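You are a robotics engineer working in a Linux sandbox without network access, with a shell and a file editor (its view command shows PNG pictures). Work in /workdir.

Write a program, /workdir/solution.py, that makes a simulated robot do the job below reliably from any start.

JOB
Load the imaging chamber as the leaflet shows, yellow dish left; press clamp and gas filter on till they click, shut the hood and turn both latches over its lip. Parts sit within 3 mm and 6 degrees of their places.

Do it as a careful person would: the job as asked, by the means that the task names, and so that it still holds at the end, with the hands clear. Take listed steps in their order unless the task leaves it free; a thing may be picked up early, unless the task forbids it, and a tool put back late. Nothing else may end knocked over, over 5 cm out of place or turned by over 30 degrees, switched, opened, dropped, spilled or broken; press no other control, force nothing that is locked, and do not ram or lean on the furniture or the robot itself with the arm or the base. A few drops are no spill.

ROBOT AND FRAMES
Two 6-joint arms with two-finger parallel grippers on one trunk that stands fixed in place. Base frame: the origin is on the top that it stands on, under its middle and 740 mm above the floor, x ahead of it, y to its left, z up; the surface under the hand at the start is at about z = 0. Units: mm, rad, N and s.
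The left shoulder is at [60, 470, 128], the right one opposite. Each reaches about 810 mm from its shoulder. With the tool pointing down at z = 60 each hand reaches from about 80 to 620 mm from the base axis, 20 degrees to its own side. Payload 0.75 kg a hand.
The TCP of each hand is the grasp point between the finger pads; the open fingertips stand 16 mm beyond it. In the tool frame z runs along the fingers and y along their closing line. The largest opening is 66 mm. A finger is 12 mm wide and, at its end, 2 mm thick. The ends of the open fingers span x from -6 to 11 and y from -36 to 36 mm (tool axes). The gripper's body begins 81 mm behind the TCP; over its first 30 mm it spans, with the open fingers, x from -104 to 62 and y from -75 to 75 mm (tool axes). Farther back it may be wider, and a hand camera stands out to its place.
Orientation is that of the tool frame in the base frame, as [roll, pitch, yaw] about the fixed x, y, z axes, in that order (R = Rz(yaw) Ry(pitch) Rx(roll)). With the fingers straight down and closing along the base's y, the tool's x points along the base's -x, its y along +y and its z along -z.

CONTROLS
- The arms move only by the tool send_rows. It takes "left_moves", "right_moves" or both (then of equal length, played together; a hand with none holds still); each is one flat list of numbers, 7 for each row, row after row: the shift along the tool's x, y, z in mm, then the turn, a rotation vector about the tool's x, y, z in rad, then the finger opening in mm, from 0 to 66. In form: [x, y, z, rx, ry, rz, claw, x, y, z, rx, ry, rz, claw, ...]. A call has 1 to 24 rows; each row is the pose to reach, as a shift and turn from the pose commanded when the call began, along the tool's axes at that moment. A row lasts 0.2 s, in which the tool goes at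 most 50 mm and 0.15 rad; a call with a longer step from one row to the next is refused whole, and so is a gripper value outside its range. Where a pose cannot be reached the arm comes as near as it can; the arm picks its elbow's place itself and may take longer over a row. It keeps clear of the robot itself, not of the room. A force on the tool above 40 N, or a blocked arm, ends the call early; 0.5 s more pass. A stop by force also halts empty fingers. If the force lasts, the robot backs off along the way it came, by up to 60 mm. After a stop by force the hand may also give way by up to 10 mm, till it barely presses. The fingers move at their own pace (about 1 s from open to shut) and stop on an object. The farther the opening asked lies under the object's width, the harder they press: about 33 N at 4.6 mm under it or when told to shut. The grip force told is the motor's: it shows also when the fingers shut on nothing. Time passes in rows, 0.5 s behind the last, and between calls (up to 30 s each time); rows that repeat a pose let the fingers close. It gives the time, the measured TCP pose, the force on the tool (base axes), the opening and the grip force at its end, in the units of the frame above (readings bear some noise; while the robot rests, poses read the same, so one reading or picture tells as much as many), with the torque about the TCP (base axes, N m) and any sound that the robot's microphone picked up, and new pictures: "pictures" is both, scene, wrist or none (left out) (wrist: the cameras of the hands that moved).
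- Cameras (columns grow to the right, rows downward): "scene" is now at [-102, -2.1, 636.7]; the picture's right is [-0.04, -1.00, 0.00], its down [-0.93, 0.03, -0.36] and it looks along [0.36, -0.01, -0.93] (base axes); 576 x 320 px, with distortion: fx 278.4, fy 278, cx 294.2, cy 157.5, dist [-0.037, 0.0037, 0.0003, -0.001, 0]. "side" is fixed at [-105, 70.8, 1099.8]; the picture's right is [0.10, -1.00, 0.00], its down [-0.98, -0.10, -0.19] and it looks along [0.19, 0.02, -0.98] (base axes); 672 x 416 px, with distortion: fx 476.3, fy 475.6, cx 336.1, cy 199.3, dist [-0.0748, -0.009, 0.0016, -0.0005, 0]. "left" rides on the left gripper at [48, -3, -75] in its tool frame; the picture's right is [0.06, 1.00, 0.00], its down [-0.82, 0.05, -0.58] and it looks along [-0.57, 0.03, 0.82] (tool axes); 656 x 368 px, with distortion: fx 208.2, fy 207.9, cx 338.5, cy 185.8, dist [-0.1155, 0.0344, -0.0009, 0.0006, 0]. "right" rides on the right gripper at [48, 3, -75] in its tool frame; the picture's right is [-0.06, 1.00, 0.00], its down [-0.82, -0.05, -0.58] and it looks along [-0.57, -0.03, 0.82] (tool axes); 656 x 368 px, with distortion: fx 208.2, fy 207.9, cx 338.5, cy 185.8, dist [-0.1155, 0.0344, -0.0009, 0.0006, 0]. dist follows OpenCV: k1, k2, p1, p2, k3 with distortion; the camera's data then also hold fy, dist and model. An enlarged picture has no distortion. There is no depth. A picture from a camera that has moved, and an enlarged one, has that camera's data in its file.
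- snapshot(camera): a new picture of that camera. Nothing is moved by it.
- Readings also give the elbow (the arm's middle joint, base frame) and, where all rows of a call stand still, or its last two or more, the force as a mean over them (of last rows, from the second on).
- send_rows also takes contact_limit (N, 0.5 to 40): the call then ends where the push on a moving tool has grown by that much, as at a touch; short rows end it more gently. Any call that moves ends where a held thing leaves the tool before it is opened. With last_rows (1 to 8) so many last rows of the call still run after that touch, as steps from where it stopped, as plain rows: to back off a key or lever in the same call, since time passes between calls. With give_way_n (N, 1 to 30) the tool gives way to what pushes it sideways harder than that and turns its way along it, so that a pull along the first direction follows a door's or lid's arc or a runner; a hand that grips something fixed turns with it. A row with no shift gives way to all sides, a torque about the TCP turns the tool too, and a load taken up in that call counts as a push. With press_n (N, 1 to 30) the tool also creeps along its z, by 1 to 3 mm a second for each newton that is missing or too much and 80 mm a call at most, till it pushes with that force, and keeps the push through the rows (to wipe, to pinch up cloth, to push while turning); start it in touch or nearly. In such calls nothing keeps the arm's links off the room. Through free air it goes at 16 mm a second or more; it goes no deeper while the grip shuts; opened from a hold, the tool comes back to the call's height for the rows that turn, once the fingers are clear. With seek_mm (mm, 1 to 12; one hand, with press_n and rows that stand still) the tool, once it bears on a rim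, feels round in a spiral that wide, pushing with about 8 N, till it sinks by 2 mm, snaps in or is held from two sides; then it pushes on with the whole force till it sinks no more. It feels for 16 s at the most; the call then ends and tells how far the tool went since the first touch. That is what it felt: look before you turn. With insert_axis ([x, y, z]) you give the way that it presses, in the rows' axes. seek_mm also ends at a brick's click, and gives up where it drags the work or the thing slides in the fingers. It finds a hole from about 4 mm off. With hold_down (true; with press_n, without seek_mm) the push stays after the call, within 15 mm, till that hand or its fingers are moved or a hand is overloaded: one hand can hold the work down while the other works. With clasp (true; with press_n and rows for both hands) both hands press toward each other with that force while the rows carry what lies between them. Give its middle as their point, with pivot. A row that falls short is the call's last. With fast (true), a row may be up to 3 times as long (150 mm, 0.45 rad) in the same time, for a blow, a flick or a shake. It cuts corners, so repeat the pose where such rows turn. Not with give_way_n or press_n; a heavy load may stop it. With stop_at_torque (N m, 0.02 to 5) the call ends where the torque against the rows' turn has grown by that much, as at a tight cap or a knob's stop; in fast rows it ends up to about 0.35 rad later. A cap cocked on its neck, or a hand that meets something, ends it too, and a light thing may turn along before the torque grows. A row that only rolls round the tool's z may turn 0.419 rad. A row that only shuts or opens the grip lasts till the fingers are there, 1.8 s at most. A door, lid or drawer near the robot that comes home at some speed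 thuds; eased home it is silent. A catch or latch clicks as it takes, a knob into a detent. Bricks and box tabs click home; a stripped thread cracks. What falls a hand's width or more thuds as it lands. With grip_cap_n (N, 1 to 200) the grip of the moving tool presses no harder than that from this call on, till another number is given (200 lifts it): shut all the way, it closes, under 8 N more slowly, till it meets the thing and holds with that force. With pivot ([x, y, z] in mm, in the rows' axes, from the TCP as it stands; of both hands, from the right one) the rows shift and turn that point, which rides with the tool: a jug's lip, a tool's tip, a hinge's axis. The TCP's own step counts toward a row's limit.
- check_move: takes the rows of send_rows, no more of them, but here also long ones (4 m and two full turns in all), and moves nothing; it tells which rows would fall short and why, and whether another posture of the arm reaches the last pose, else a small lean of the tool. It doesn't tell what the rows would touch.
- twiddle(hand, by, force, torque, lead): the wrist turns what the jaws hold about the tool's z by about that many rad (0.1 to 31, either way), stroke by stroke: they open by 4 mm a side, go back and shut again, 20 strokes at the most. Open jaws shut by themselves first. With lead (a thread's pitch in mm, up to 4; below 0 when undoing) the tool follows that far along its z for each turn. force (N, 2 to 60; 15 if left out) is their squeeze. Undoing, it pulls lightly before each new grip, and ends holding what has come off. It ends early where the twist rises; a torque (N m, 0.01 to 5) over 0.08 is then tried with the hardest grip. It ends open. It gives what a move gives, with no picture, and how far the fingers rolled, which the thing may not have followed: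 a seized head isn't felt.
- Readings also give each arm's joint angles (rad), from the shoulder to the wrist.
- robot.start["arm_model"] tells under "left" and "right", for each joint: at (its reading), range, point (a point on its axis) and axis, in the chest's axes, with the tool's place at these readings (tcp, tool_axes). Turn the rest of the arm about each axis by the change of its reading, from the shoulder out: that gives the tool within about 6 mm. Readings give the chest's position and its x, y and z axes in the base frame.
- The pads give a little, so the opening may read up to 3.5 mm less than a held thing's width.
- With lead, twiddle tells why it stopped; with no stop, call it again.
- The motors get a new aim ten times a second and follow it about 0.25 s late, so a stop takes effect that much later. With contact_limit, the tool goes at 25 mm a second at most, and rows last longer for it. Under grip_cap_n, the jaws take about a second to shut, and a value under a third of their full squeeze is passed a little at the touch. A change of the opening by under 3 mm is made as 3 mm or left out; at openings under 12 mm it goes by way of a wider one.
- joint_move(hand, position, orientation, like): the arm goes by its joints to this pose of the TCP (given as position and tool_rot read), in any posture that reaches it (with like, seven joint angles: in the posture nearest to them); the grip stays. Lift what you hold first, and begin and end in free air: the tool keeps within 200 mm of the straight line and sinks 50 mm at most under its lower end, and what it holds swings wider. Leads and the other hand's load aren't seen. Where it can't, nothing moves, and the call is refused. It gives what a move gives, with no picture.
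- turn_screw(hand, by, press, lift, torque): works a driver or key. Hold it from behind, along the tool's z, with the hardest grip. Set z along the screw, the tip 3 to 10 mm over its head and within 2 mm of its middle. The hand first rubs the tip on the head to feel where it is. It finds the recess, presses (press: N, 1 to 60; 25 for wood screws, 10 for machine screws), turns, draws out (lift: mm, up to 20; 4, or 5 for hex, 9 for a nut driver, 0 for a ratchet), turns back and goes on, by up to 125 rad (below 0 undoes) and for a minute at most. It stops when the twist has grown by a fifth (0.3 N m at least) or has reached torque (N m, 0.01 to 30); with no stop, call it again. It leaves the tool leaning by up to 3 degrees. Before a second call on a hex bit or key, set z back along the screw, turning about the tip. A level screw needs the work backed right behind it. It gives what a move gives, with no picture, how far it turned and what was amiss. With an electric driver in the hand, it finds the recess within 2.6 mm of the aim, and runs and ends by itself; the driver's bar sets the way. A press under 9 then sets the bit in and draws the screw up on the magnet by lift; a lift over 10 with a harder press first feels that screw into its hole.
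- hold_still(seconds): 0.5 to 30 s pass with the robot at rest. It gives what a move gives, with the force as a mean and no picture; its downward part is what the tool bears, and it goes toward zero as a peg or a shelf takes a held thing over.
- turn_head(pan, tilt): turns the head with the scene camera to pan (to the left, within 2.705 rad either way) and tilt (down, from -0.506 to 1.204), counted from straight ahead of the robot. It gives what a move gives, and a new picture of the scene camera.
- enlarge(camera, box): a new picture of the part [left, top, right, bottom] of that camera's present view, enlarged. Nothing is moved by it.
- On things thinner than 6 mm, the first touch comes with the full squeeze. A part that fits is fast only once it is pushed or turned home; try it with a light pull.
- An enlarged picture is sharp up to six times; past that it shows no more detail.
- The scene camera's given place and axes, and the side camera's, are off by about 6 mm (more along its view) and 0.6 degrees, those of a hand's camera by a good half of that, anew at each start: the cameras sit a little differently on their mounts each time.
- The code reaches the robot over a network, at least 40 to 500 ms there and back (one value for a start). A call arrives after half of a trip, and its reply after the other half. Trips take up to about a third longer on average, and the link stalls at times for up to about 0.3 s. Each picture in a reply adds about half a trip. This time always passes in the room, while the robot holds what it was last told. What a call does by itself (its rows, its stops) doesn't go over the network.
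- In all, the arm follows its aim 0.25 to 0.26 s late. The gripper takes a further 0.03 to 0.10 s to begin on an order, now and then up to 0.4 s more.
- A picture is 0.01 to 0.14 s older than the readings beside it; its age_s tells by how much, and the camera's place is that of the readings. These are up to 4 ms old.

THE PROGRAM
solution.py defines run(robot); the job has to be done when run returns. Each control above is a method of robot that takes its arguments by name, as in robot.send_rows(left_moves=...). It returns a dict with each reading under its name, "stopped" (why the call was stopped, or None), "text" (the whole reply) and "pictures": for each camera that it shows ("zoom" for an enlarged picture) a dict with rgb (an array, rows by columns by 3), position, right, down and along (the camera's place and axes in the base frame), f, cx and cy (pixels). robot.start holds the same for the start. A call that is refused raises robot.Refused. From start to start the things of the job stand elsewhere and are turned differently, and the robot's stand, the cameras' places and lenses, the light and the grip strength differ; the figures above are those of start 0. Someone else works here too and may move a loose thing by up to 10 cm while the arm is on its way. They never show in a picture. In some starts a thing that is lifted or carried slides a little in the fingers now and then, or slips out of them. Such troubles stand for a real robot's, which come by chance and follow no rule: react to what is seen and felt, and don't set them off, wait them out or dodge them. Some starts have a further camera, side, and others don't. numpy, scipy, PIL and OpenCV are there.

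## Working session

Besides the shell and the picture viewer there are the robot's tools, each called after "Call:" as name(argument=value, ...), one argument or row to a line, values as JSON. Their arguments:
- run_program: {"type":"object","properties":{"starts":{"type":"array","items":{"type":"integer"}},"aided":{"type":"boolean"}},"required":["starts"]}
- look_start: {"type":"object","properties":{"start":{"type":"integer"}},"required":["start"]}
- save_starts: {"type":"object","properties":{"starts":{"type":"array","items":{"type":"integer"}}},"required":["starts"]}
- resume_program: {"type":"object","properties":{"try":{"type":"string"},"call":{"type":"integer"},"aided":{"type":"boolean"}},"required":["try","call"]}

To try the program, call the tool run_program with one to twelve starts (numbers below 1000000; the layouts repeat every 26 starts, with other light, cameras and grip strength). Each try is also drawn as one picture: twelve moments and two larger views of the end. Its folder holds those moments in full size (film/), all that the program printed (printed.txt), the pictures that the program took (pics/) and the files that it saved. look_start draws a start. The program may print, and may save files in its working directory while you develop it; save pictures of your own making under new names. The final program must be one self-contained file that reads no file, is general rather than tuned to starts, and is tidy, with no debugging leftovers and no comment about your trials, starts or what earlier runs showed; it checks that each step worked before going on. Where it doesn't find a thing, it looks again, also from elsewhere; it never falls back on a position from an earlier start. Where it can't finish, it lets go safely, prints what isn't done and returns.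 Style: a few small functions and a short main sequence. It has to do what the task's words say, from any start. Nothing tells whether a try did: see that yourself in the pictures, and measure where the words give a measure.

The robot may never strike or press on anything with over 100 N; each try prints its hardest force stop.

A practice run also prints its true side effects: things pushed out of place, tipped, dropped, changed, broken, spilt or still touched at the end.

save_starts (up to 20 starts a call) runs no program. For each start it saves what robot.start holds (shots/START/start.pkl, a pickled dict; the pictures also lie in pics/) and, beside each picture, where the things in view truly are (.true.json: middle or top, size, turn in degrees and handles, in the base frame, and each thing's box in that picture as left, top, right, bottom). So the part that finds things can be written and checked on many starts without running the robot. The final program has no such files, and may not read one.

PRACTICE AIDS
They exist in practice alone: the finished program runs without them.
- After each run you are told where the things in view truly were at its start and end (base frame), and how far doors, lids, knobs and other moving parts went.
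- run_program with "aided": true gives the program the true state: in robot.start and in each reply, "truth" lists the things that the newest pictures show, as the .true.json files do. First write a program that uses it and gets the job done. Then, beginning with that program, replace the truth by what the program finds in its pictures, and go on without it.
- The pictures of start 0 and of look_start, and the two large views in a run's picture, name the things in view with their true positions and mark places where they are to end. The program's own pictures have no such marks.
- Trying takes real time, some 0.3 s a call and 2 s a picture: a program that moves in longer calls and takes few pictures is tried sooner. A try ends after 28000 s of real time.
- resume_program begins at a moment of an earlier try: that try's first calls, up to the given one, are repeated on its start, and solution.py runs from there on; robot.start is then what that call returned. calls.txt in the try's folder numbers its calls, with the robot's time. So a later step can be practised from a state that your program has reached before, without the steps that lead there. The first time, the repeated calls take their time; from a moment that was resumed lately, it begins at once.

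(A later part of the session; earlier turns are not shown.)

```bash
cd /workdir/dev; cat s6_steps.py
```

```text
# ------------------------------------------------------------------ the steps of the job

# Where to aim beside a place, in turn: away from the shoulder and sideways. A pressing hand drifts outward.
AIMS = ((-1.2, 0), (-2, .4), (0, -.4), (-1.2, 1.2), (-1.2, -1.2), (1, .4), (-2.7, -.4))


def tool_at(tips, yaw, lean=0.0):
    """The tool's pose with its fingertips at a pose's origin, leaning about its closing line."""
    return tips @ shift(z=5 * abs(np.sin(lean))) @ spin(z=yaw) @ DOWN @ spin(y=lean) @ inv(TIPS)


def strain(hand, pose, others, opening):
    """How cramped, far or awkward it is for the hand to come down to this pose; infinite if it cannot."""
    slack = min(hand.slack(shift(z=z) @ pose) for z in (0, 50))
    awkward = 8 * wrap(yaw_of(pose @ DOWN) - hand.yaw, 2 * PI) ** 2 + 150 * (1 + pose[2, 2])
    if slack < -15 or awkward > 70:
        return np.inf
    gaps = np.min([hand.gaps(shift(z=z) @ pose, others, opening) for z in (0, 25, 50)], axis=0)
    cramped = np.square((12 - gaps).clip(min=0)).sum() + 500 * (gaps.min() < 1)
    return awkward + cramped + np.square(min(0, slack - 15)) if gaps.min() > -3 else np.inf


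def cheapest(plans, opening, what):
    """Of plans (cost, hand, ways, choice), the hand and choice of the best whose ways are in reach."""
    trials = [(plan[0] + extra, spare, *plan[1:]) for plan in plans if plan[0] < np.inf
              for spare, extra in ((12, 0), (6, 30), (0, 150))]
    for _, spare, hand, ways, choice in sorted(trials, key=lambda trial: trial[0])[:150]:
        if all(hand.reaches(way, opening, spare) for way in ways):
            return hand, choice
    raise Trouble(f"no hand reaches {what}")


def grips(part):
    """The ways to take a part: how far along it, the turn about it, the lean, and the sideways roll of the hand."""
    leans = np.radians((0, -9, -18, 9))
    if part.solids is TROUGH:
        return product((0, -25, 25, -45, 45), (0, PI), leans, np.radians((0, -10, 10, -20, 20)))
    return product([0], np.radians(range(0, 360, 15)), leans, [0])


def lowering_pose(part):
    """The part's pose as it is let go. The trough leans forward, to keep the gripper off the hood."""
    return part.place() @ shift(z=2) @ spin(x=np.radians(-11)) if part.solids is TROUGH else part.place()


def plan_grip(cell, part):
    """The hand, its pose on the lying part, its pose on the lifted part, and the pose at which the part is let go."""
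    others, plans = cell.bodies(part), []

    @cache
    def strain_at_seat(hand, along, turn, lean):
        grip = tool_at(shift(along, 0, part.tips), turn, lean)
        return strain(hand, lowering_pose(part) @ grip, others, part.width + 6)

    for hand, (along, turn, lean, roll) in product(cell.hands, grips(part)):
        grip, hold = (tool_at(shift(along, 0, part.tips) @ spin(x=angle), turn, lean) for angle in (roll, 0))
        cost = abs(along) / 2 + 150 * abs(roll) + strain(hand, part.pose @ grip, others, part.width + 16)
        cost += 40 * sum(len(between(failed, part.pose @ grip, 20)) == 1 for failed in part.tried)
        for way in np.radians(range(0, 360, 180 if part.period else 15)) if cost < np.inf else []:
            goal = lowering_pose(part) @ spin(z=way)
            seating = strain_at_seat(hand, along * np.cos(way), round((turn + way) % (2 * PI), 4), lean)
            plans.append((cost + seating, hand, ([part.pose @ grip], [goal @ hold]), (grip, hold, goal)))
    return cheapest(plans, part.width + 16, f"the {part.name} and its place")


def pick(hand, part, grip, hold):
    """Comes down on the part, measuring it on the way, and lifts it."""
    planned, tilt = part.pose, .01 if part.pose[2, 3] < part.rest + 5 else .05
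    part.tried += (planned @ grip,)
    hand.jaws(min(66, part.width + 16))
    hand.look()
    hand.travel(shift(z=55) @ part.pose @ grip)
    for height, across in ((28, 8), (3, 2), (0, 2)):
        part.pose = squared(hand.measure(part, doubt(across, across / 2, tilt, across / 100)))
        if offset(part, part.pose, planned)[0] > 20:
            part.pose = None
            raise Trouble(f"the {part.name} has been moved")
        if height:
            hand.settle(shift(z=height) @ part.pose @ grip, within=1)
    hand.go(part.pose @ grip, step=3)
    if abs(hand.jaws(0) - part.width + 1) > 3.5:
        raise Trouble(f"the {part.name} is not in the fingers")
    hand.load, hand.hold = part, inv(hand.pose()) @ part.pose @ grip @ inv(hold)
    hand.taken = hand.pose(), hand.hold, hand.error
    hand.go(shift(z=25) @ hand.pose(), step=6)
    watch(hand, doubt(2, 2, .04, .04))


def watch(hand, covariance=doubt(1.5, 1.5, .02, .02)):
    """Measures the held part anew, and returns its pose."""
    pose = hand.measure(hand.load, covariance)
    hand.hold = inv(hand.pose()) @ pose
    slide = inv(hand.taken[1]) @ hand.hold
    if np.linalg.norm(slide[:3, 3]) > 9 or slide[2, 2] < np.cos(0.25):
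        raise Trouble(f"the {hand.load.name} has slid or turned in the fingers")
    return pose


def offset(part, pose, goal):
    """How far the part's outline is beside and above where it would be at goal."""
    corners = part.solids[0].corners * (1, 1, 0) if part.period else np.zeros((1, 3))
    away = apply(pose, corners) - apply(goal, corners)
    return np.hypot(*away[:, :2].T).max(), away[:, 2].max()


def line_up(hand, goal):
    """Holds the part exactly at goal."""
    for _ in range(4):
        hand.settle(goal @ inv(hand.hold))
        beside, above = offset(hand.load, watch(hand), goal)
        if beside < 1 and abs(above) < 3:
            return


def lower(hand, part, goal):
    """Lowers the part to goal and tells whether it got home. Only one that is nearly home is pressed hard."""
    tool = goal @ inv(hand.hold)
    hand.clicked = False
    hand.go(shift(z=part.entry / 2) @ tool, step=1.3)
    hand.push(tool[2, 3] - 0.3, 14)
    if part.clicks and hand.pose()[2, 3] < tool[2, 3] + 4:
        with suppress(Trouble):
            hand.push(tool[2, 3] - 5, 35)
    hand.go(hand.pose())
    return hand.clicked if part.clicks else offset(part, watch(hand), goal)[1] < part.leeway


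def aims_at(hand, goal):
    outward = spin(z=hand.inverse(hand.pose())[0])
    return [shift(*apply(outward, (out, aside, 0))) @ goal for out, aside in AIMS]


def set_down(hand, part, goal):
    """Carries the part over its place and lowers it, aiming a little differently each time it catches."""
    hand.travel(shift(z=part.entry + 20) @ goal @ inv(hand.hold))
    watch(hand, doubt(3, 3, .05, .05))
    hand.settle(shift(z=part.entry + 15) @ goal @ inv(hand.hold), within=1.5)
    for aim in aims_at(hand, goal):
        watch(hand)
        line_up(hand, shift(z=part.entry + 4) @ aim)
        if lower(hand, part, aim):
            return
        hand.go(shift(z=part.entry + 10) @ goal @ inv(hand.hold), step=3)
    raise Trouble(f"the {part.name} does not go into its place")


def let_go(hand, width):
    hand.load, hand.clicked = None, False
    hand.jaws(min(66, width + 9))
    hand.go(hand.pose() @ shift(z=-25), step=5)


def load(cell, part):
    """Puts a part in its place, and makes sure by its click or by a picture that it sits there."""
    if part.fixed:
        return
    cell.survey()
    hand, (grip, hold, goal) = plan_grip(cell, part)
    pick(hand, part, grip, hold)
    set_down(hand, part, goal)
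    part.pose, part.fixed = part.place(), part.clicks
    let_go(hand, part.width)
    if not part.fixed:
        part.pose = hand.measure(part, doubt(2, 2, .03, .02))
        beside, above = offset(part, part.pose, part.place())
        if beside > 3 or above > part.leeway + 0.5:
            raise Trouble(f"the {part.name} does not sit in its place")
        part.pose, part.fixed = level(part.pose, part.place()[2, 3]), True


def hood_angle(cell, view, guesses):
    """Measures how far the hood stands open."""
    hinge, covariance = cell.hood_at(0), doubt(.5, .5, .003, .003)
    covariance[3:, 3:] += np.outer(hinge[:3, 1], hinge[:3, 1]) * 0.08 ** 2
    pose, quality, _ = max((fit(view, HOOD, cell.hood_at(angle), covariance) for angle in guesses),
                           key=lambda result: result[1])
    if quality < 0.35:
        raise Trouble("the hood is not found")
    turned = inv(hinge) @ pose
    angle = np.arctan2(turned[0, 2], turned[0, 0])
    angle = HOOD_OPEN if angle > HOOD_OPEN - 0.07 else max(0, angle)
    cell.hood.pose = cell.hood_at(angle)
    return angle


def shut_hood(cell):
    """Holds the handle so lightly that it swivels in the fingers, and eases the hood home."""
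    def grip(angle, lean):
        handle = shift(*apply(cell.hood_at(angle), HANDLE))
        return handle @ tool_at(shift(), yaw_of(cell.chamber.pose), lean * angle / HOOD_OPEN) @ shift(z=6)

    view = cell.close_up("scene", cell.picture("scene"), [box(both(130), both(90), (0, 170))], cell.chamber.pose)
    view.blockers = MAST
    start, others, plans = hood_angle(cell, view, np.linspace(HOOD_OPEN, 0, 10)), cell.bodies(cell.hood), []
    for hand, lean in product(cell.hands, np.radians((0, -8, -16))):
        way = [grip(angle, lean) for angle in (start, 0)]
        plans.append((sum(strain(hand, pose, others, 40) for pose in way), hand, [[pose] for pose in way], lean))
    hand, lean = cheapest(plans, 40, "the hood")
    hand.jaws(50)
    hand.travel(shift(z=45) @ grip(start, lean))
    for height in (15, 0):
        hand.look()
        hand.settle(shift(z=height) @ grip(start, lean), within=1)
    if abs(hand.jaws(0, force=10) - 29) > 4:
        raise Trouble("the hood's handle is not in the fingers")
    hand.follow([grip(angle, lean) for angle in np.radians(np.r_[102:15:-3, 15:7:-1, 7:-1.2:-.25]) if angle < start])
    hand.push(grip(0, lean)[2, 3] - 5, 8)
    cell.hood.pose = cell.hood_at(0)
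    let_go(hand, 30)
    hand.go(shift(z=40) @ hand.pose())
    if hood_angle(cell, hand.look(cell.hood), [0]) > 0.02:
        raise Trouble("the hood is not shut")


def turn_latch(cell, latch, by):
    """Turns a latch about its axis. The hand leans away from the hood, or grips higher and leans away from the mast."""
    start, others, plans = shift(*latch.pose[:3, 3]) @ spin(z=yaw_of(cell.chamber.pose)), cell.bodies(latch), []

    def grip(share, yaw, lean):
        return start @ shift(z=42 - 20 * lean) @ spin(y=-lean) @ tool_at(shift(), yaw + share * by)

    def share_turned():
        turn = yaw_of(inv(start) @ hand.measure(latch, doubt(.5, .5, .005, .3)))
        latch.pose = start @ spin(z=turn)
        return wrap(turn / by - 0.5, 2) + 0.5

    for hand, *choice in product(cell.hands, both(PI / 2), np.radians((-6, -3, 0, 3, 6))):
        way = [grip(share, *choice) for share in (0, .4, 1)]
        cost = sum(strain(hand, pose, others, opening) for pose, opening in zip(way, (14, 7, 14)))
        plans.append((cost, hand, [way], choice))
    hand, choice = cheapest(plans, 16, f"the {latch.name}")
    hand.jaws(40)
    hand.travel(shift(z=45) @ grip(0, *choice))
    share = share_turned()
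    hand.jaws(16)
    for height in (22, 12):
        hand.look()
        hand.settle(shift(z=height) @ grip(share, *choice))
    hand.go(grip(share, *choice), step=3)
    if abs(hand.jaws(0) - 6) > 3:
        raise Trouble(f"the {latch.name} is not in the fingers")
    hand.follow([grip(share, *choice) for share in np.linspace(share, 1.02, 20)])
    latch.pose = start @ spin(z=by)
    let_go(hand, 6)
    if share_turned() < 0.95:
        raise Trouble(f"the {latch.name} is not turned home")


def put_back(hand, part):
    """Stands the part down where it was picked up, with the arm as it was then."""
    with suppress(Trouble):
        hand.go(shift(z=20) @ hand.pose())
    tool, first_hold, hand.error = hand.taken
    corners = np.vstack([solid.corners for solid in part.solids])
    was, now = (apply(tool @ hold, corners) for hold in (first_hold, hand.hold))
    tool = shift(*(was - now).mean(0)[:2], was[:, 2].min() - now[:, 2].min()) @ tool
    hand.travel(shift(z=45) @ tool)
    for aim in aims_at(hand, tool):
        with suppress(Trouble):
            hand.settle(shift(z=part.entry + 4) @ aim)
            hand.push(tool[2, 3] - 3, 12)
        if hand.pose()[2, 3] < tool[2, 3] + 3:
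            break
    hand.go(hand.pose())


def clear_hands(cell):
    """Puts back a part that is still held, lets go and parks."""
    for hand in cell.hands:
        if hand.load:
            if hand.jaws(0) > 4:
                put_back(hand, hand.load)
            hand.load.pose = None
        if not hand.parked():
            with suppress(Trouble):
                let_go(hand, hand.reading("opening"))
            hand.park()


def attempt(cell, step, *details):
    """Tries a step a few times, each time with the hands clear at first, and tells whether it worked."""
    for _ in range(8):
        try:
            clear_hands(cell)
            step(cell, *details)
            return True
        except (Trouble, cell.robot.Refused) as trouble:
            print(trouble)
    return False


def run(robot):
    cell = Cell(robot)
    steps = [("find the chamber", Cell.set_up),
             *((f"load the {part.name}", load, part) for part in cell.parts),
             ("shut the hood", shut_hood),
             *((f"turn the {latch.name}", turn_latch, latch, by) for latch, by in zip(cell.latches, both(PI / 2)))]
    while steps and attempt(cell, *steps[0][1:]):
        steps.pop(0)
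    if not attempt(cell, clear_hands):
        steps.append(("clear the hands", clear_hands))
    print("Not done: " + ", ".join(name for name, *_ in steps) if steps else "The chamber is loaded, shut and latched.")
```

```bash
cd /workdir; cat dev/b.sh; ls dev; ls runs | tail -30; cat runs/049_start74/log.txt | head -150
```

```text
#!/bin/bash
cd /workdir/dev; cat s[1-8]_*.py z0.py z1.py "$@" > ../solution.py; python3 -c "exec(open('../solution.py').read())"
a1.pkl
a1.py
a2.py
b.sh
ba.py
ba2.py
base.py
build.sh
c1.py
c2.pkl
c2.py
c3.py
d1.py
d2.py
d3.py
d4.py
e1.py
e2.py
e3.py
e4.py
e5.py
f1.py
f2.py
f3.py
f4.pkl
f4.py
f5.pkl
f5.py
guard2.pkl
h0.py
j1.py
j2.py
log.txt
m1.py
mm.py
mont.py
old
p1_geom.py
p2_vision.py
s1_poses.py
s2_solids.py
s3_vision.py
s4_cell.py
s5_hand.py
s6_steps.py
sl.py
st.py
stats.py
t1.py
t2.py
t3.py
t4.py
t5.py
t6.py
t7.py
t8.py
t9.py
tools.py
u1.py
u2.py
u3.py
u4.py
u5.py
u6.py
v1.py
v2.py
v3.py
v4.py
v5.py
vt.py
w1.py
w2.py
w3.py
w4.py
w5.py
w6.py
z0.py
z1.py
zc.py
zd.py
ze.py
zn.py
zq.py
zs.py
zt.py
zx.py
zy.py
046_start24
046_start39
046_start40
046_start41
046_start42
046_start43
046_start44
046_start45
046_start50
047_start46
047_start76
048_start65
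048_start66
048_start67
048_start68
048_start69
048_start70
049_start47
049_start48
049_start49
049_start51
049_start71
049_start72
049_start73
049_start74
049_start75
049_start77
049_start81
049_start91
050_start91
>> let_go
left t=1 rows 1 at [335.5 249.4 249.9] F [ 2.3 -1.1  1.3] open 66.1 
left t=3 rows 7 at [336.  248.6 273.3] F [-9.4  6.4 -8.9] open 66.1 
left t=7 rows 18 at [248.2 470.1 259.9] F [ 6.8 -1.3  6.8] open 66.1 
>> let_go
right t=9 rows 1 at [350.7 -36.7 222.1] F [-2.9 -6.2 -1.4] open 66.1 
right t=11 rows 7 at [347.8 -41.9 240.4] F [ 6.2 10.6 -1.1] open 66.1 
right t=16 rows 20 at [ 248.3 -471.2  259. ] F [6.5 1.5 5.8] open 66.1 
    fit 0 marks q=0.97 n=575 d=[-2.1  2.   5.3] [0.7 0.2 0.1]
    fit 1 marks q=0.95 n=592 d=[ -5.1 -12.9 -11.8] [-0.1  0.  -0.2]
left t=23 rows 1 at [249.4 469.6 257.5] F [-0.5 -0.8 -2.5] open 39.9 
left t=24 rows 1 at [249.4 469.6 257.5] F [-2.1 -0.5 -2.1] open 39.9 
    fit 2 other q=0.66 n=198 d=[ 1.7 -0.   0.5] [ 0.4  0.  -0.2]
left t=25 rows 1 at [249.4 469.6 257.5] F [-0.6  0.2 -2.7] open 39.9 
    fit 3 marks q=0.79 n=372 d=[-23.6 -16.3   8.1] [-0.9  3.3 -0.9]
  look err [ 0.9 -1.3 -0.4  0.9 -1.6  0.2] [-1.9  7.  -5.2]
right t=26 rows 1 at [ 249.1 -470.1  257.5] F [ 0.1 -0.3  0.9] open 39.9 
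right t=27 rows 1 at [ 249.1 -470.1  257.5] F [ 0.  -0.8  1.7] open 39.9 
    fit 4 other q=0.67 n=198 d=[ 1.4 -0.8  4.6] [-0.  -0.  -0.1]
right t=28 rows 1 at [ 249.1 -470.1  257.4] F [-0.8 -0.4  1.8] open 39.9 
    fit 5 marks q=0.92 n=531 d=[39.2  9.4 26.8] [ 2.7  0.  -4.7]
  look err [ 2.8  0.2  0.1 -2.8 -0.3 -2.2] [ 0.8  3.4 -1.7]
>> load trough
    fit 6 LEAFLET q=0.98 n=69 d=[-4.7 -0.1  2.3] [0.4 0.1 0.6]
    fit 7 TROUGH q=0.80 n=266 d=[ 0.3  0.3 -1. ] [-0.1  0.   0. ]
    fit 8 CARRIER q=0.82 n=250 d=[-0.7 -0.8  0.7] [-0.1 -0.1  0.5]
    fit 9 DISH q=0.83 n=100 d=[-0.6  0.7 -1.1] [0.  0.  0.1]
    fit 10 DISH q=0.83 n=100 d=[-0.9  0.9 -0.9] [0.  0.  0.2]
    fit 11 CLAMP q=0.97 n=220 d=[-0.7 -0.5  0.5] [ 0.1 -0.1  0.3]
    fit 12 FILTER q=0.98 n=48 d=[2.2 0.2 0.2] [-0. -0. -0.]
    fit 13 COVER q=0.88 n=102 d=[-1.1  0.8 -1.8] [ 0.   0.1 -0. ]
    fit 14 COVER q=0.83 n=102 d=[-1.5  0.4 -1.4] [ 0.   0.1 -0.1]
>> plan_grip trough
   plan left yaw -90.0 lean -0.0 [ 2.6  0.  28. ] seat yaw -90.0 2.1s
>> pick trough
left t=60 rows 1 at [251.1 482.7 259.3] F [-0.4  0.1 -1.2] open 39.9 
left t=60 rows 1 at [251.1 482.7 259.3] F [-0.6 -0.6  0.1] open 39.9 
    fit 15 marks q=0.78 n=375 d=[ 0.1 -0.5 -0.1] [ 0.1  0.1 -0. ]
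  look err [ 1.1 -1.4 -0.3  0.8 -1.7  0.3] [-2.4  7.5 -5.6]
left t=65 rows 18 at [285.8 256.1  76.5] F [-6.7  7.   1.3] open 39.9 
left t=66 rows 1 at [286.  255.9  76.6] F [-6.6  6.5  0.1] open 39.9 
    fit 16 marks q=0.73 n=122 d=[10.4  4.2  3.2] [0.1 0.1 0.2]
  look err [-0.1 -0.3 -0.5  0.8 -2.7 -0.8] [-10.1  10.9  -3.5]
    fit 17 TROUGH q=0.97 n=284 d=[-1.  -0.8 -2.2] [-0.  -0.3  0.1]
>> offset trough
   offset 1.41 -2.19 [-1.  -0.8 -2.2] [0.  0.  0.1]
left t=69 rows 8 at [283.4 254.5  47. ] F [-0.2 -0.8  5.8] open 39.9 
left t=71 rows 8 at [285.9 254.3  50.5] F [-0.7 -0.7  4.6] open 39.9 
left t=73 rows 7 at [286.1 253.6  52.4] F [ 0.  -0.9  4.1] open 39.9 
left t=75 rows 7 at [287.3 252.1  53.6] F [ 0.3 -1.6  5.9] open 39.9 
  settled miss [-0.5  0.5  0.2] [0.2 0.  0.1] sag [  0.9 -13.1  -6.4  -0.8   1.3   0. ]
left t=76 rows 1 at [287.3 252.3  53.4] F [ 0.9 -2.   5.2] open 39.9 
    fit 18 marks q=0.82 n=100 d=[ 0.7 -0.   0.1] [-0.1  0.   0. ]
  look err [-0.2 -0.3 -0.4  0.9 -2.8 -0.9] [-10.4  11.   -2.9]
    fit 19 TROUGH q=0.78 n=275 d=[-0.3  0.   0.6] [ 0.1 -0.1  0. ]
>> offset trough
   offset 1.67 -1.60 [-1.2 -0.8 -1.6] [0.  0.  0.2]
left t=79 rows 9 at [286.1 252.6  28.9] F [ 0.7 -3.1  5.8] open 39.9 
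  settled miss [ 0.4 -0.   0.5] [-0.2 -0.3 -0.1] sag [  1.1 -14.7  -5.1  -0.2  -1.2   0.3]
left t=80 rows 1 at [286.  252.7  28.7] F [ 1.7 -1.7  4.1] open 39.9 
    fit 20 marks q=0.78 n=78 d=[-0.4  0.6  0. ] [0.1 0.  0. ]
  look err [-0.2 -0.2 -0.6  0.8 -2.8 -0.9] [-10.5  11.1  -3.6]
    fit 21 TROUGH q=0.63 n=269 d=[ 0.4 -0.3  0. ] [-0.2  0.  -0.1]
>> offset trough
   offset 1.48 -1.60 [-0.8 -1.1 -1.6] [0.  0.  0.1]
left t=81 rows 2 at [286.3 252.8  26. ] F [ 1.8 -2.2  5.3] open 39.9 
left t=83 rows 1 at [286.8 253.5  25.8] F [0.6 0.7 6.4] open 23.1 
left t=84 rows 6 at [286.2 253.9  49.8] F [-0.3 -1.2 -9.8] open 23.1 
left t=85 rows 1 at [286.5 253.7  50. ] F [-0.7 -0.9 -9.2] open 23.1 
    fit 22 marks q=0.77 n=48 d=[0.2 0.  0.5] [-0.  -0.1  0. ]
  look err [-0.2 -0.2 -0.6  0.8 -2.8 -0.8] [-10.3  11.   -3.8]
    fit 23 TROUGH q=0.92 n=249 d=[ 0.1  0.6 -0. ] [-0.6 -0.7 -0.1]
>> set_down trough
left t=90 rows 18 at [246.5  30.1  84.8] F [-4.8 15.5 -2.2] open 23.1 
left t=91 rows 1 at [246.5  30.   84.9] F [-5.1 14.4 -2.5] open 23.1 
    fit 24 marks q=0.82 n=87 d=[-2.5  0.4 -1.2] [0.  0.2 0. ]
  look err [ 0.1 -0.2 -0.5  0.9 -2.9 -0.6] [-10.8   9.9  -2.8]
    fit 25 TROUGH q=0.82 n=249 d=[0.2 1.1 0.8] [-0.  -1.2  0.1]
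left t=94 rows 8 at [244.9  28.   63.9] F [-0.5  0.4  4.5] open 23.1 
  settled miss [ 0.9 -1.   3.3] [-0.6 -0.2  0.3] sag [  1.5 -17.7  -5.7   0.3  -2.6  -2.2]
left t=95 rows 1 at [244.9  28.1  63.7] F [-0.4  1.6  3.8] open 23.1 
    fit 26 marks q=0.88 n=63 d=[0.3 0.1 0.7] [ 0.1 -0.2 -0.1]
  look err [ 0.1 -0.2 -0.6  0.7 -3.  -0.6] [-10.6  10.3  -3.6]
    fit 27 TROUGH q=0.87 n=249 d=[0. 0. 0.] [-0.1 -0.2 -0.1]
>> line_up
left t=97 rows 6 at [244.6  28.   56.1] F [ 0.5 -1.3  4.4] open 23.1 
left t=99 rows 6 at [245.5  28.6  56.1] F [ 0.9 -2.6  4.6] open 23.1 
  settled miss [-0.1 -0.6  0.2] [-0.1  0.1 -0. ] sag [  1.3 -17.2  -7.    2.2  -2.9  -2.3]
left t=100 rows 1 at [245.5  28.7  55.8] F [ 0.6 -1.7  4.2] open 23.1 
    fit 28 marks q=0.91 n=60 d=[ 0.5 -0.1  0.3] [-0.1 -0.1  0.1]
  look err [ 0.1 -0.2 -0.5  0.6 -3.  -0.5] [-10.7   9.9  -3.1]
    fit 29 TROUGH q=0.68 n=249 d=[ 0.  -0.1 -0. ] [ 0.  -0.1  0. ]
>> offset trough
   offset 0.77 -0.45 [-0.3  0.7 -0.8] [ 0.3 -0.1 -0. ]
>> lower trough
left t=102 rows 7 at [245.8  28.1  48. ] F [ 0.3 -1.6  4.6] open 23.1 
left t=103 rows 1 at [246.1  28.1  46.5] F [ 1.1 -2.6  4. ] open 23.1 
left t=104 rows 1 at [246.1  28.3  45.5] F [ 1.2 -3.   5. ] open 23.1 
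left t=105 rows 1 at [246.2  28.3  45. ] F [ 1.3 -3.3  9.6] open 23.1 
left t=106 rows 1 at [246.4  27.8  44.4] F [ 1.  -1.8  7.2] open 23.1 
left t=107 rows 1 at [246.5  27.9  43.6] F [0.  0.9 9. ] open 23.1 
left t=108 rows 2 at [246.5  27.8  43.7] F [-1.7  4.2  5.5] open 23.1 
left t=109 rows 1 at [246.5  27.8  43.7] F [-1.3  4.4  4.1] open 23.1 
    fit 30 marks q=0.96 n=54 d=[-0.3  0.1  0.2] [-0.   0.1  0.1]
  look err [ 0.1 -0.1 -0.6  0.7 -2.9 -0.5] [-10.9   9.9  -3.6]
    fit 31 TROUGH q=0.58 n=249 d=[-0.  -0.2 -0.1] [-0.7  0.3 -0.1]
    fit 32 TROUGH q=0.63 n=249 d=[-0.   0.1 -0.1] [-0.8  0.3 -0.1]
>> offset trough
   offset 1.54 0.11 [ 1.3 -0.7 -0.8] [-0.7  0.2 -0.1]
>> let_go
left t=111 rows 1 at [248.   27.9  43. ] F [-0.7  3.8  3.5] open 32.9 
left t=113 rows 6 at [246.1  28.7  64.3] F [ 1.  -0.7 -7.6] open 33.2 
left t=113 rows 1 at [246.1  28.5  64.7] F [ 1.7 -1.4 -7.7] open 33.2 
    fit 33 marks q=0.82 n=113 d=[-0.2 -0.1 -0.3] [ 0.1 -0.  -0.1]
  look err [ 0.1 -0.2 -0.6  0.7 -2.8 -0.5] [-10.8  10.   -3.7]
    fit 34 TROUGH q=0.92 n=276 d=[-0.1  0.2 -0.8] [-0.9 -1.5 -0.1]
>> offset trough
   offset 0.33 0.62 [-0.1  0.2 -0.8] [-0.9 -1.5 -0.1]
>> let_go
left t=116 rows 1 at [246.5  28.4  65.4] F [-0.9  4.4 -1.5] open 42.0 
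left t=118 rows 6 at [245.5  28.8  87. ] F [ 0.7 -0.5 -6.9] open 42.0 
left t=124 rows 26 at [247.1 470.6 263.7] F [-0.6 -0.2 -6.6] open 42.0 
>> load carrier
    fit 35 CARRIER q=0.87 n=250 d=[-0.2 -0.3  0.1] [ 0. -0.  0.]
    fit 36 DISH q=0.48 n=100 d=[ 0.6 -1.4  0.1] [-0.  0. -0.]
    fit 37 DISH q=0.62 n=100 d=[ 0.5 -0.4  0. ] [-0. -0.  0.]
    fit 38 CLAMP q=0.97 n=220 d=[-0.   0.1 -0.1] [-0.  0. -0.]
    fit 39 FILTER q=0.67 n=48 d=[-0.3 -0.1 -0. ] [-0. -0.  0.]
    fit 40 COVER q=0.91 n=102 d=[-0.9  0.5 -0.1] [ 0.  0. -0.]
    fit 41 COVER q=0.92 n=102 d=[-1.1  0.4 -0.1] [ 0.  0. -0.]
>> plan_grip carrier
   plan left yaw -102.0 lean -0.0 [-2.6  0.  27. ] seat yaw -90.0 1.5s
>> pick carrier
left t=128 rows 1 at [250.9 481.5 258.5] F [ 5.4 -1.2  6.6] open 32.2 
left t=129 rows 1 at [250.9 481.5 258.4] F [ 6.5 -1.   5.7] open 32.2 
    fit 42 marks q=0.60 n=551 d=[-0.3 -2.3 -0.5] [-0.  -0.2 -0.2]
  look err [ 0.4  0.1 -1.   0.7 -2.7 -0.4] [-11.9  11.3  -3.9]
left t=133 rows 16 at [213.3 273.4  83.1] F [-4.8  7.6 -1.5] open 32.2 
left t=134 rows 1 at [213.6 273.   83.3] F [-5.3  7.2 -0.7] open 32.2 
    fit 43 marks q=0.89 n=342 d=[ 0.8 -0.5 -0.9] [-0.1  0.1  0.2]
  look err [ 0.3  0.  -0.9  0.9 -2.6 -0.4] [-12.3  11.2  -2.8]
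    fit 44 CARRIER q=0.93 n=201 d=[ 0.8  1.8 -0.8] [ 0.  0. -0.]
>> offset carrier
   offset 1.92 -0.77 [ 0.8  1.8 -0.8] [ 0.  0. -0.]
left t=137 rows 10 at [215.2 274.3  55.6] F [-0.2 -1.5  4.8] open 32.2 
left t=139 rows 6 at [213.8 274.4  55. ] F [ 1.4 -0.7  6.3] open 32.2 
  settled miss [-0.1  0.3 -0.7] [ 0.2  0.1 -0.2] sag [ -0.3 -14.2  -5.9   2.4  -1.7  -3.3]
left t=140 rows 1 at [213.7 274.5  54.8] F [ 0.6 -1.3  4.7] open 32.2 
    fit 45 marks q=0.93 n=336 d=[ 0.4 -0.3 -0.5] [-0.  0.  0.]
  look err [ 0.3 -0.  -0.8  0.9 -2.7 -0.3] [-12.4  11.   -1.9]
```

```bash
cd /workdir; cat dev/stats.py; cat dev/zt.py; ls dev/z*.py; cat dev/mm.py
```

```text
import sys,re,glob,collections
for d in sys.argv[1:]:
    L=open(d+'/log.txt').read().split('\n'); q={}; step=''; notes=[]; F=0; cnt=collections.Counter(); fin=[]
    for i,l in enumerate(L):
        m=re.match(r'\s+fit (\d+) (\w+) q=([\d.]+) n=(\d+)',l)
        if m and int(m[4])>=12 and (m[2] not in q or float(m[3])<q[m[2]][0]): q[m[2]]=(float(m[3]),m[1])
        if l.startswith('>> load') or l.startswith('>> shut') or l.startswith('>> turn'): step=l[3:].replace('load ','').replace('cover of the ','c.')
        if l.startswith('>> lower'): cnt[step]+=1
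        if 'wiggled' in l: notes.append('wiggle@'+step)
        if l.startswith('!!'): notes.append(l[:70]+'@'+step)
        if 'thud' in l: notes.append('THUD@'+step)
        m=re.search(r'F \[\s*([-\d.]+)\s+([-\d.]+)\s+([-\d.]+)',l)
        if m:
            f=sum(float(x)**2 for x in m.groups())**.5
            if f>F: F,Fs=f,step
        if l.startswith('   offset') and any('let_go' in x for x in L[i-9:i]): fin.append('%s/%s'%tuple('%.1f'%float(x) for x in l.split()[1:3]))
    print(d.split('/')[-1],'Fmax %.0f@%s'%(F,Fs),' '.join('%s %.2f#%s'%(k[:4],*v) for k,v in q.items()))
    print('    seated',' '.join(fin),'| relower',{k:v for k,v in cnt.items() if v>1},'|',notes)

_go=Hand.go
def go(hand,*goals,step=20.0):
    if hand.load is not None and hand.load.name=='carrier' and len(goals)>8:
        for g in goals:
            _go(hand,g,step=step); p=hand.measure(hand.load,doubt(3,3,.05,.05)); hand.hold=inv(hand.pose())@p
            _print(hand.pose()[:3,3],np.degrees(twist_to(level(p,0),p)[3:]))
            if g is goals[1] or g is goals[3]: hand.cell.picture('scene'); 
        raise SystemExit
    return _go(hand,*goals,step=step)
Hand.go=go
_lp=leaflet_parts
def load(cell,part,_l=load):
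    if part.name!='trough': _l(cell,part)
dev/z0.py
dev/z1.py
dev/zc.py
dev/zd.py
dev/ze.py
dev/zn.py
dev/zq.py
dev/zs.py
dev/zt.py
dev/zx.py
dev/zy.py
import sys,cv2,numpy as np
ims=[]
for a in sys.argv[2:]:
    r,n=a.split(':'); ims.append(cv2.resize(cv2.imread(f'/workdir/runs/{r}/fit_{int(n):03d}.jpg'),(820,460),interpolation=cv2.INTER_AREA))
c=int(sys.argv[1])
while len(ims)%c: ims.append(np.zeros_like(ims[0]))
cv2.imwrite('/workdir/pics/m.png',np.vstack([np.hstack(ims[i:i+c]) for i in range(0,len(ims),c)]))
```

```bash
cd /workdir; awk '/>> load red dish/{f=1} f{print}' runs/049_start74/log.txt | grep -v "look err\|marks" | head -190 | cut -c1-130
```

```text
>> load red dish
    fit 86 DISH q=0.62 n=100 d=[ 0.5 -0.4  0. ] [-0. -0.  0.]
    fit 87 CLAMP q=0.97 n=220 d=[-0.   0.1 -0.1] [-0.  0. -0.]
    fit 88 FILTER q=0.68 n=48 d=[-0.3 -0.1 -0. ] [-0. -0.  0.]
    fit 89 COVER q=0.91 n=102 d=[-0.9  0.5 -0.1] [ 0.  0. -0.]
    fit 90 COVER q=0.92 n=102 d=[-1.   0.4 -0.1] [ 0.  0. -0.]
>> plan_grip red dish
   reaches right [ 72.4 -56.6  22.5] 12 False
   reaches right [ 73.1 -59.1  23.5] 12 False
   plan left yaw -90.0 lean 9.0 [-0.  -5.1 22.7] seat yaw -105.0 3.0s
>> pick red dish
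left t=269 rows 1 at [248.4 483.9 260.4] F [-1.5  0.7 -1.8] open 51.1 
left t=270 rows 1 at [248.4 483.9 260.4] F [-1.5 -0.2 -1.8] open 51.1 
left t=278 rows 35 at [ 75.1 -65.5  76.1] F [-0.7 26.5 -3.8] open 51.1 
left t=279 rows 1 at [ 75.  -65.6  76.1] F [-0.6 25.5 -3.5] open 51.1 
    fit 93 DISH q=0.72 n=100 d=[-0.3 -0.5 -0.6] [-0.2 -0.   0.3]
>> offset red dish
   offset 0.60 -0.59 [-0.3 -0.5 -0.6] [0.  0.  0.3]
left t=282 rows 9 at [ 73.1 -64.3  45.1] F [  0.9 -10.1   4.1] open 51.1 
left t=284 rows 7 at [ 73.  -64.8  50. ] F [  2.4 -25.1   1.7] open 51.1 
  settled miss [-0.1  0.1  0.1] [-0.1  0.1 -0. ] sag [  1.2 -20.4  -8.3  -2.9   1.1  -1.6]
left t=285 rows 1 at [ 73.  -64.7  50. ] F [  0.9 -23.6   1.3] open 51.1 
    fit 95 DISH q=0.69 n=100 d=[0.  0.1 0. ] [-0.2  0.   0. ]
>> offset red dish
   offset 0.54 -0.58 [-0.3 -0.5 -0.6] [0.  0.  0.3]
left t=288 rows 9 at [ 73.3 -65.   26.8] F [ 1.5 -4.4  5.3] open 51.1 
  settled miss [-0.4  0.3 -1.7] [ 0.1  0.  -0. ] sag [  0.9 -20.   -6.3  -3.2  -0.6  -1.6]
left t=289 rows 1 at [ 73.3 -64.9  26.5] F [ 1.5 -3.2  4.1] open 51.1 
    fit 97 DISH q=0.65 n=100 d=[ 0.1 -0.2  0.1] [-0.2 -0.   0. ]
>> offset red dish
   offset 0.72 -0.50 [-0.2 -0.7 -0.5] [0.  0.  0.3]
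left t=291 rows 3 at [ 73.1 -64.6  21.1] F [ 1.1 -5.5  4.8] open 51.1 
left t=292 rows 1 at [ 72.9 -64.1  18.4] F [-0.7  8.2  1.4] open 33.6 
left t=294 rows 6 at [ 73.  -62.8  36.2] F [-0.7 -2.3 -7.8] open 33.6 
left t=295 rows 1 at [ 73.  -63.   36.7] F [ 0.2 -3.3 -7.3] open 33.6 
    fit 99 DISH q=0.60 n=83 d=[-0.  0. -0.] [-0.6  0.1 -0. ]
    fit 100 DISH q=0.36 n=84 d=[ 0.1 -1.8 -1.9] [-6.3 -0.9  0.5]
>> set_down red dish
left t=298 rows 11 at [197.5  -8.   88.6] F [  4.7 -18.4  -1.8] open 33.6 
left t=299 rows 1 at [197.5  -8.   88.8] F [  4.9 -16.9  -1.6] open 33.6 
    fit 102 DISH q=0.66 n=83 d=[0.  0.  0.2] [-0.2  0.1 -0. ]
left t=302 rows 10 at [197.7  -8.   57.5] F [ 0.4 -1.2  5. ] open 33.6 
  settled miss [-0.3 -0.2 -0.9] [ 0.2 -0.2  0. ] sag [ -0.1 -18.2  -7.7  -1.4   0.5  -3.1]
left t=303 rows 1 at [197.7  -7.9  57.2] F [ 1.1 -0.5  4. ] open 33.6 
    fit 104 DISH q=0.74 n=83 d=[0.  0.1 0.1] [ 0.3 -0.1 -0. ]
>> line_up
left t=306 rows 7 at [197.5  -6.3  44.3] F [-0.6  3.4  2.9] open 33.6 
left t=308 rows 7 at [196.7  -7.   44.2] F [ 2.2 -5.6  3.3] open 33.6 
  settled miss [0.5 0.  1.4] [-0.1 -0.2 -0.1] sag [ -0.3 -21.1  -7.3  -1.   -0.6  -1.5]
left t=309 rows 1 at [196.7  -6.9  44. ] F [ 1.  -5.2  3.3] open 33.6 
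    fit 106 DISH q=0.76 n=83 d=[0.1 0.  0.1] [-0.1 -0.2  0. ]
>> offset red dish
   offset 0.55 -1.19 [-0.3  0.4 -1.2] [ 0.  -0.1  0.2]
>> lower red dish
left t=311 rows 5 at [196.8  -7.2  40.9] F [ 0.7 -2.9  5.5] open 33.6 
left t=312 rows 1 at [196.7  -7.1  40.6] F [-1.   3.   6.3] open 33.6 
left t=313 rows 1 at [196.7  -7.2  40.5] F [-0.4  0.   8.4] open 33.6 
left t=313 rows 1 at [196.7  -7.3  40.4] F [ 0.4  0.6 10. ] open 33.6 
left t=314 rows 1 at [197.   -7.   40.4] F [ 0.5 -1.1 12.8] open 33.6 
left t=315 rows 1 at [197.   -7.2  40.4] F [-0.6  0.1 14.7] open 33.6 
left t=316 rows 2 at [197.1  -7.3  40.5] F [-0.2  1.   5.8] open 33.6 
left t=317 rows 1 at [197.1  -7.3  40.5] F [-0.3  0.9  6.1] open 33.6 
    fit 108 DISH q=0.76 n=74 d=[0.1 0.2 0.3] [ 0.5 -0.2 -0. ]
>> offset red dish
   offset 0.16 3.05 [-0.1 -0.1  3. ] [ 0.1 -0.3 -0.5]
left t=319 rows 5 at [196.2  -7.5  47.6] F [ 1.1 -1.3 -8.1] open 33.6 
left t=320 rows 1 at [196.3  -7.6  48.1] F [ 0.4 -2.6 -7.6] open 33.6 
    fit 110 DISH q=0.75 n=83 d=[-0.   0.1  0. ] [ 0.3 -0.1 -0. ]
>> line_up
left t=322 rows 6 at [196.3  -6.4  45.6] F [ 0.4 -3.5  4.5] open 33.6 
left t=324 rows 6 at [196.4  -6.4  45.1] F [ 0.8 -3.9  4.5] open 33.6 
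left t=326 rows 6 at [197.4  -6.3  45.1] F [-2.4  6.3  1.4] open 33.6 
  settled miss [-0.   0.1  0.1] [ 0.  -0.2 -0. ] sag [  1.2 -19.5  -9.7   0.3   1.7  -0.6]
left t=327 rows 1 at [197.4  -6.2  44.9] F [-1.7  5.7  1.3] open 33.6 
    fit 112 DISH q=0.78 n=83 d=[-0.1 -0.3 -0.4] [-0.5  0.1  0. ]
>> offset red dish
   offset 0.26 -0.69 [-0.1 -0.2 -0.7] [-0.5  0.4 -0. ]
>> lower red dish
left t=329 rows 6 at [198.  -6.  41.] F [-1.1  1.6  5.5] open 33.6 
left t=330 rows 1 at [197.8  -6.3  40.6] F [-0.4  1.6  5.1] open 33.6 
left t=331 rows 1 at [197.9  -6.7  40.5] F [-1.1  3.6  7.3] open 33.6 
left t=332 rows 1 at [197.8  -6.9  40.3] F [ 1.5 -4.6 11.3] open 33.6 
left t=332 rows 1 at [197.9  -7.   40.3] F [ 1.7 -6.3 13. ] open 33.6 
left t=333 rows 1 at [197.9  -7.1  40.3] F [ 0.7 -4.7 14.8] open 33.6 
left t=334 rows 2 at [197.9  -7.2  40.4] F [-1.6  5.9  5.2] open 33.6 
left t=335 rows 1 at [197.8  -7.2  40.4] F [-2.   6.7  4.5] open 33.6 
    fit 114 DISH q=0.78 n=74 d=[-0.   0.1  0.1] [-0.1  0.   0. ]
>> offset red dish
   offset 1.08 2.94 [ 0.5 -1.   2.9] [-0.5 -0.2 -0.1]
left t=337 rows 5 at [198.   -8.1  49.6] F [-4.1 13.3 -2.1] open 33.6 
left t=338 rows 1 at [198.   -8.2  49.7] F [-3.6 13.2 -2.9] open 33.6 
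    fit 116 DISH q=0.75 n=83 d=[0.1 0.  0. ] [ 0.2 -0.1  0. ]
>> line_up
left t=341 rows 6 at [197.5  -8.3  45.8] F [ 1.2 -4.3  3.2] open 33.6 
  settled miss [-0.4  0.1 -0.3] [0.1 0.  0. ] sag [  0.9 -19.  -10.    0.4   2.4  -1.1]
left t=342 rows 1 at [197.4  -8.2  45.6] F [ 0.7 -5.1  3.6] open 33.6 
    fit 118 DISH q=0.76 n=83 d=[0.1 0.2 0.2] [ 0.4 -0.3 -0. ]
>> offset red dish
   offset 0.09 0.69 [0.1 0.  0.7] [ 0.3 -0.3 -0.1]
>> lower red dish
left t=344 rows 7 at [197.1  -8.8  40.6] F [ 0.1 -1.4  6.5] open 33.6 
left t=345 rows 1 at [197.1  -8.8  40.6] F [ 0.9 -4.3  7.3] open 33.6 
left t=346 rows 1 at [197.1  -8.9  40.5] F [ 0.1 -5.6 11.3] open 33.6 
left t=347 rows 1 at [197.1  -9.   40.6] F [ 0.7 -5.7 13.4] open 33.6 
left t=348 rows 1 at [197.3  -9.3  40.5] F [ 1.3 -7.5 15.2] open 33.6 
left t=349 rows 2 at [197.3  -9.6  40.6] F [-4.8 16.1  2.7] open 33.6 
left t=349 rows 1 at [197.3  -9.6  40.6] F [-5.6 15.4  3. ] open 33.6 
    fit 120 DISH q=0.79 n=75 d=[0.  0.1 0.1] [ 0.1 -0.1 -0. ]
>> offset red dish
   offset 1.11 3.48 [ 0.5 -1.   3.5] [ 0.1 -0.5 -0.2]
left t=352 rows 5 at [197.6  -7.5  46.3] F [ 0.6 -1.8 -7.5] open 33.6 
left t=352 rows 1 at [197.7  -7.7  46.8] F [ 0.2 -2.2 -7.7] open 33.6 
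    fit 122 DISH q=0.78 n=83 d=[-0.1 -0.1 -0.1] [-0.1  0.1  0. ]
>> line_up
left t=355 rows 6 at [198.6  -6.1  43. ] F [-0.7 -3.1  2.8] open 33.6 
  settled miss [-0.2 -0.6  2.2] [-0.1 -0.1 -0.1] sag [  0.3 -19.9 -12.3   0.8   4.5  -1. ]
left t=356 rows 1 at [198.6  -6.   42.8] F [ 1.6 -2.6  2.9] open 33.6 
    fit 124 DISH q=0.79 n=83 d=[-0.1 -0.2 -0.3] [-0.5  0.3  0. ]
>> offset red dish
   offset 0.38 -3.10 [-0.   0.4 -3.1] [-0.4  0.4  0.1]
left t=358 rows 7 at [199.5  -6.   46.1] F [-0.7  2.   3.4] open 33.6 
left t=360 rows 6 at [199.1  -6.9  44.9] F [ 2.1 -5.9  3. ] open 33.6 
left t=362 rows 6 at [197.9  -6.9  45.8] F [ 1.5 -4.4  2.6] open 33.6 
  settled miss [ 0.5  0.3 -0.3] [-0.  0.  0.] sag [ -0.6 -22.2  -7.8   0.1   0.2   0.2]
left t=363 rows 1 at [197.9  -6.8  45.5] F [ 1.2 -4.8  3.3] open 33.6 
    fit 126 DISH q=0.79 n=83 d=[-0.  -0.  -0.1] [-0.2  0.2  0. ]
>> offset red dish
   offset 0.27 0.05 [-0.2 -0.1  0. ] [-0.2  0.2  0.1]
>> lower red dish
left t=365 rows 6 at [198.3  -6.8  41.3] F [-0.7 -1.2  5.5] open 33.6 
left t=366 rows 1 at [198.4  -7.2  40.8] F [ 0.3 -3.2  6.5] open 33.6 
left t=367 rows 1 at [198.4  -7.2  40.5] F [  3.1 -11.2  11.1] open 33.6 
left t=368 rows 1 at [198.4  -7.2  40.5] F [  2.9 -10.8  13.1] open 33.6 
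left t=368 rows 1 at [198.4  -7.2  40.5] F [  2.5 -10.1  14.6] open 33.6 
left t=370 rows 2 at [198.3  -7.   40.5] F [  3.6 -14.2   9.5] open 33.6 
left t=370 rows 1 at [198.3  -7.   40.5] F [  3.7 -14.1   8.2] open 33.6 
    fit 128 DISH q=0.75 n=74 d=[-0.   0.   0.1] [-0.   0.1  0. ]
>> offset red dish
   offset 0.55 2.97 [-0.2 -0.5  3. ] [-0.6 -0.2  0.3]
left t=372 rows 5 at [197.9  -7.7  51.5] F [-5.  17.6 -1.5] open 33.6 
left t=373 rows 1 at [197.9  -7.8  51.6] F [-4.8 16.4 -1.6] open 33.6 
    fit 130 DISH q=0.77 n=83 d=[0.  0.1 0. ] [ 0.2 -0.2  0. ]
>> line_up
left t=376 rows 6 at [196.4  -7.2  45.4] F [ 2.3 -4.6  3.9] open 33.6 
  settled miss [-0.3 -0.1  0. ] [ 0. -0. -0.] sag [ -1.1 -21.8  -8.5   0.4   0.9  -0.2]
left t=376 rows 1 at [196.4  -7.1  45.2] F [ 1.2 -3.2  4.4] open 33.6 
    fit 132 DISH q=0.79 n=83 d=[0.  0.  0.1] [ 0.2 -0.   0. ]
>> offset red dish
   offset 0.16 -0.05 [ 0.   0.2 -0. ] [ 0.1  0.  -0. ]
>> lower red dish
left t=379 rows 6 at [196.1  -7.9  41.3] F [ 1.2 -2.4  3.7] open 33.6 
left t=380 rows 1 at [196.1  -7.8  40.4] F [-0.4 -0.2  7. ] open 33.6 
left t=380 rows 1 at [196.1  -7.8  40.3] F [ 0.3 -1.4  8.4] open 33.6 
left t=381 rows 1 at [196.1  -7.8  40.2] F [ 1.1 -3.5 11. ] open 33.6 
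left t=382 rows 1 at [196.1  -7.9  40.2] F [ 1.  -0.1 12.8] open 33.6 
left t=383 rows 1 at [196.1  -7.9  40.1] F [ 0.7 -2.8 14.4] open 33.6 
left t=384 rows 2 at [196.1  -7.9  40.3] F [-1.8 11.2  1.3] open 33.6 
left t=385 rows 1 at [196.1  -7.9  40.4] F [-2.7  9.6  2.2] open 33.6 
    fit 134 DISH q=0.77 n=74 d=[-0. -0. -0.] [0.  0.1 0. ]
>> offset red dish
   offset 0.61 2.96 [ 0.  -0.6  3. ] [-0.1  0.1 -0.5]
left t=387 rows 5 at [196.2  -8.4  48.9] F [ 0.5 -1.  -8.1] open 33.6 
left t=388 rows 1 at [196.3  -8.5  49.4] F [  2.8 -11.1  -5.2] open 33.6 
    fit 136 DISH q=0.78 n=83 d=[0. 0. 0.] [ 0.  -0.1 -0. ]
>> line_up
left t=390 rows 6 at [197.1  -9.2  46.3] F [-1.6  3.8  2.7] open 33.6 
left t=392 rows 6 at [197.5  -9.4  45.8] F [ 1.  -2.1  3.8] open 33.6 
left t=394 rows 6 at [197.5  -9.6  45.8] F [-0.2 -0.6  3.8] open 33.6 
left t=396 rows 6 at [198.4  -8.9  44.3] F [ 1.2 -5.   4.2] open 33.6 
  settled miss [-0.2 -0.1  1.1] [ 0.1 -0.1  0.1] sag [  0.9 -20.8  -9.4   0.8   3.   -0.4]
left t=397 rows 1 at [198.4  -8.8  44.1] F [ 1.6 -5.1  3.8] open 33.6 
    fit 138 DISH q=0.76 n=83 d=[0.  0.1 0.2] [ 0.2 -0.1 -0. ]
>> offset red dish
   offset 0.33 -1.17 [-0.   0.3 -1.2] [ 0.1 -0.1 -0.1]
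>> lower red dish
left t=399 rows 5 at [198.   -8.5  40.8] F [-4.2 10.1  4.7] open 33.6 
left t=400 rows 1 at [198.   -8.5  40.9] F [-2.6  8.3  5.6] open 33.6 
left t=400 rows 1 at [198.1  -8.7  40.8] F [-0.8  4.6  8.8] open 33.6 
left t=401 rows 1 at [198.1  -9.1  40.7] F [ 0.7 -6.2 11.8] open 33.6 
left t=402 rows 1 at [198.1  -9.1  40.6] F [-1.   0.1 12. ] open 33.6 
left t=403 rows 1 at [198.2  -9.4  40.6] F [ 0.1 -2.5 15.8] open 33.6 
left t=404 rows 2 at [198.3  -9.6  40.7] F [-3.1  7.7  2.2] open 33.6 
left t=405 rows 1 at [198.3  -9.6  40.7] F [-3.   8.7  2.6] open 33.6 
    fit 140 DISH q=0.74 n=80 d=[0.1 0.1 0.2] [ 0.4 -0.2 -0. ]
>> offset red dish
   offset 0.53 3.56 [ 0.2 -0.5  3.6] [ 0.1 -0.4  0.2]
left t=407 rows 5 at [198.1  -8.2  47.6] F [ 2.  -5.4 -7.8] open 33.6 
left t=408 rows 1 at [198.2  -8.3  48. ] F [ 1.4 -4.9 -6.2] open 33.6 
    fit 142 DISH q=0.77 n=83 d=[-0.  -0.1 -0.2] [-0.1 -0.   0. ]
>> line_up
```

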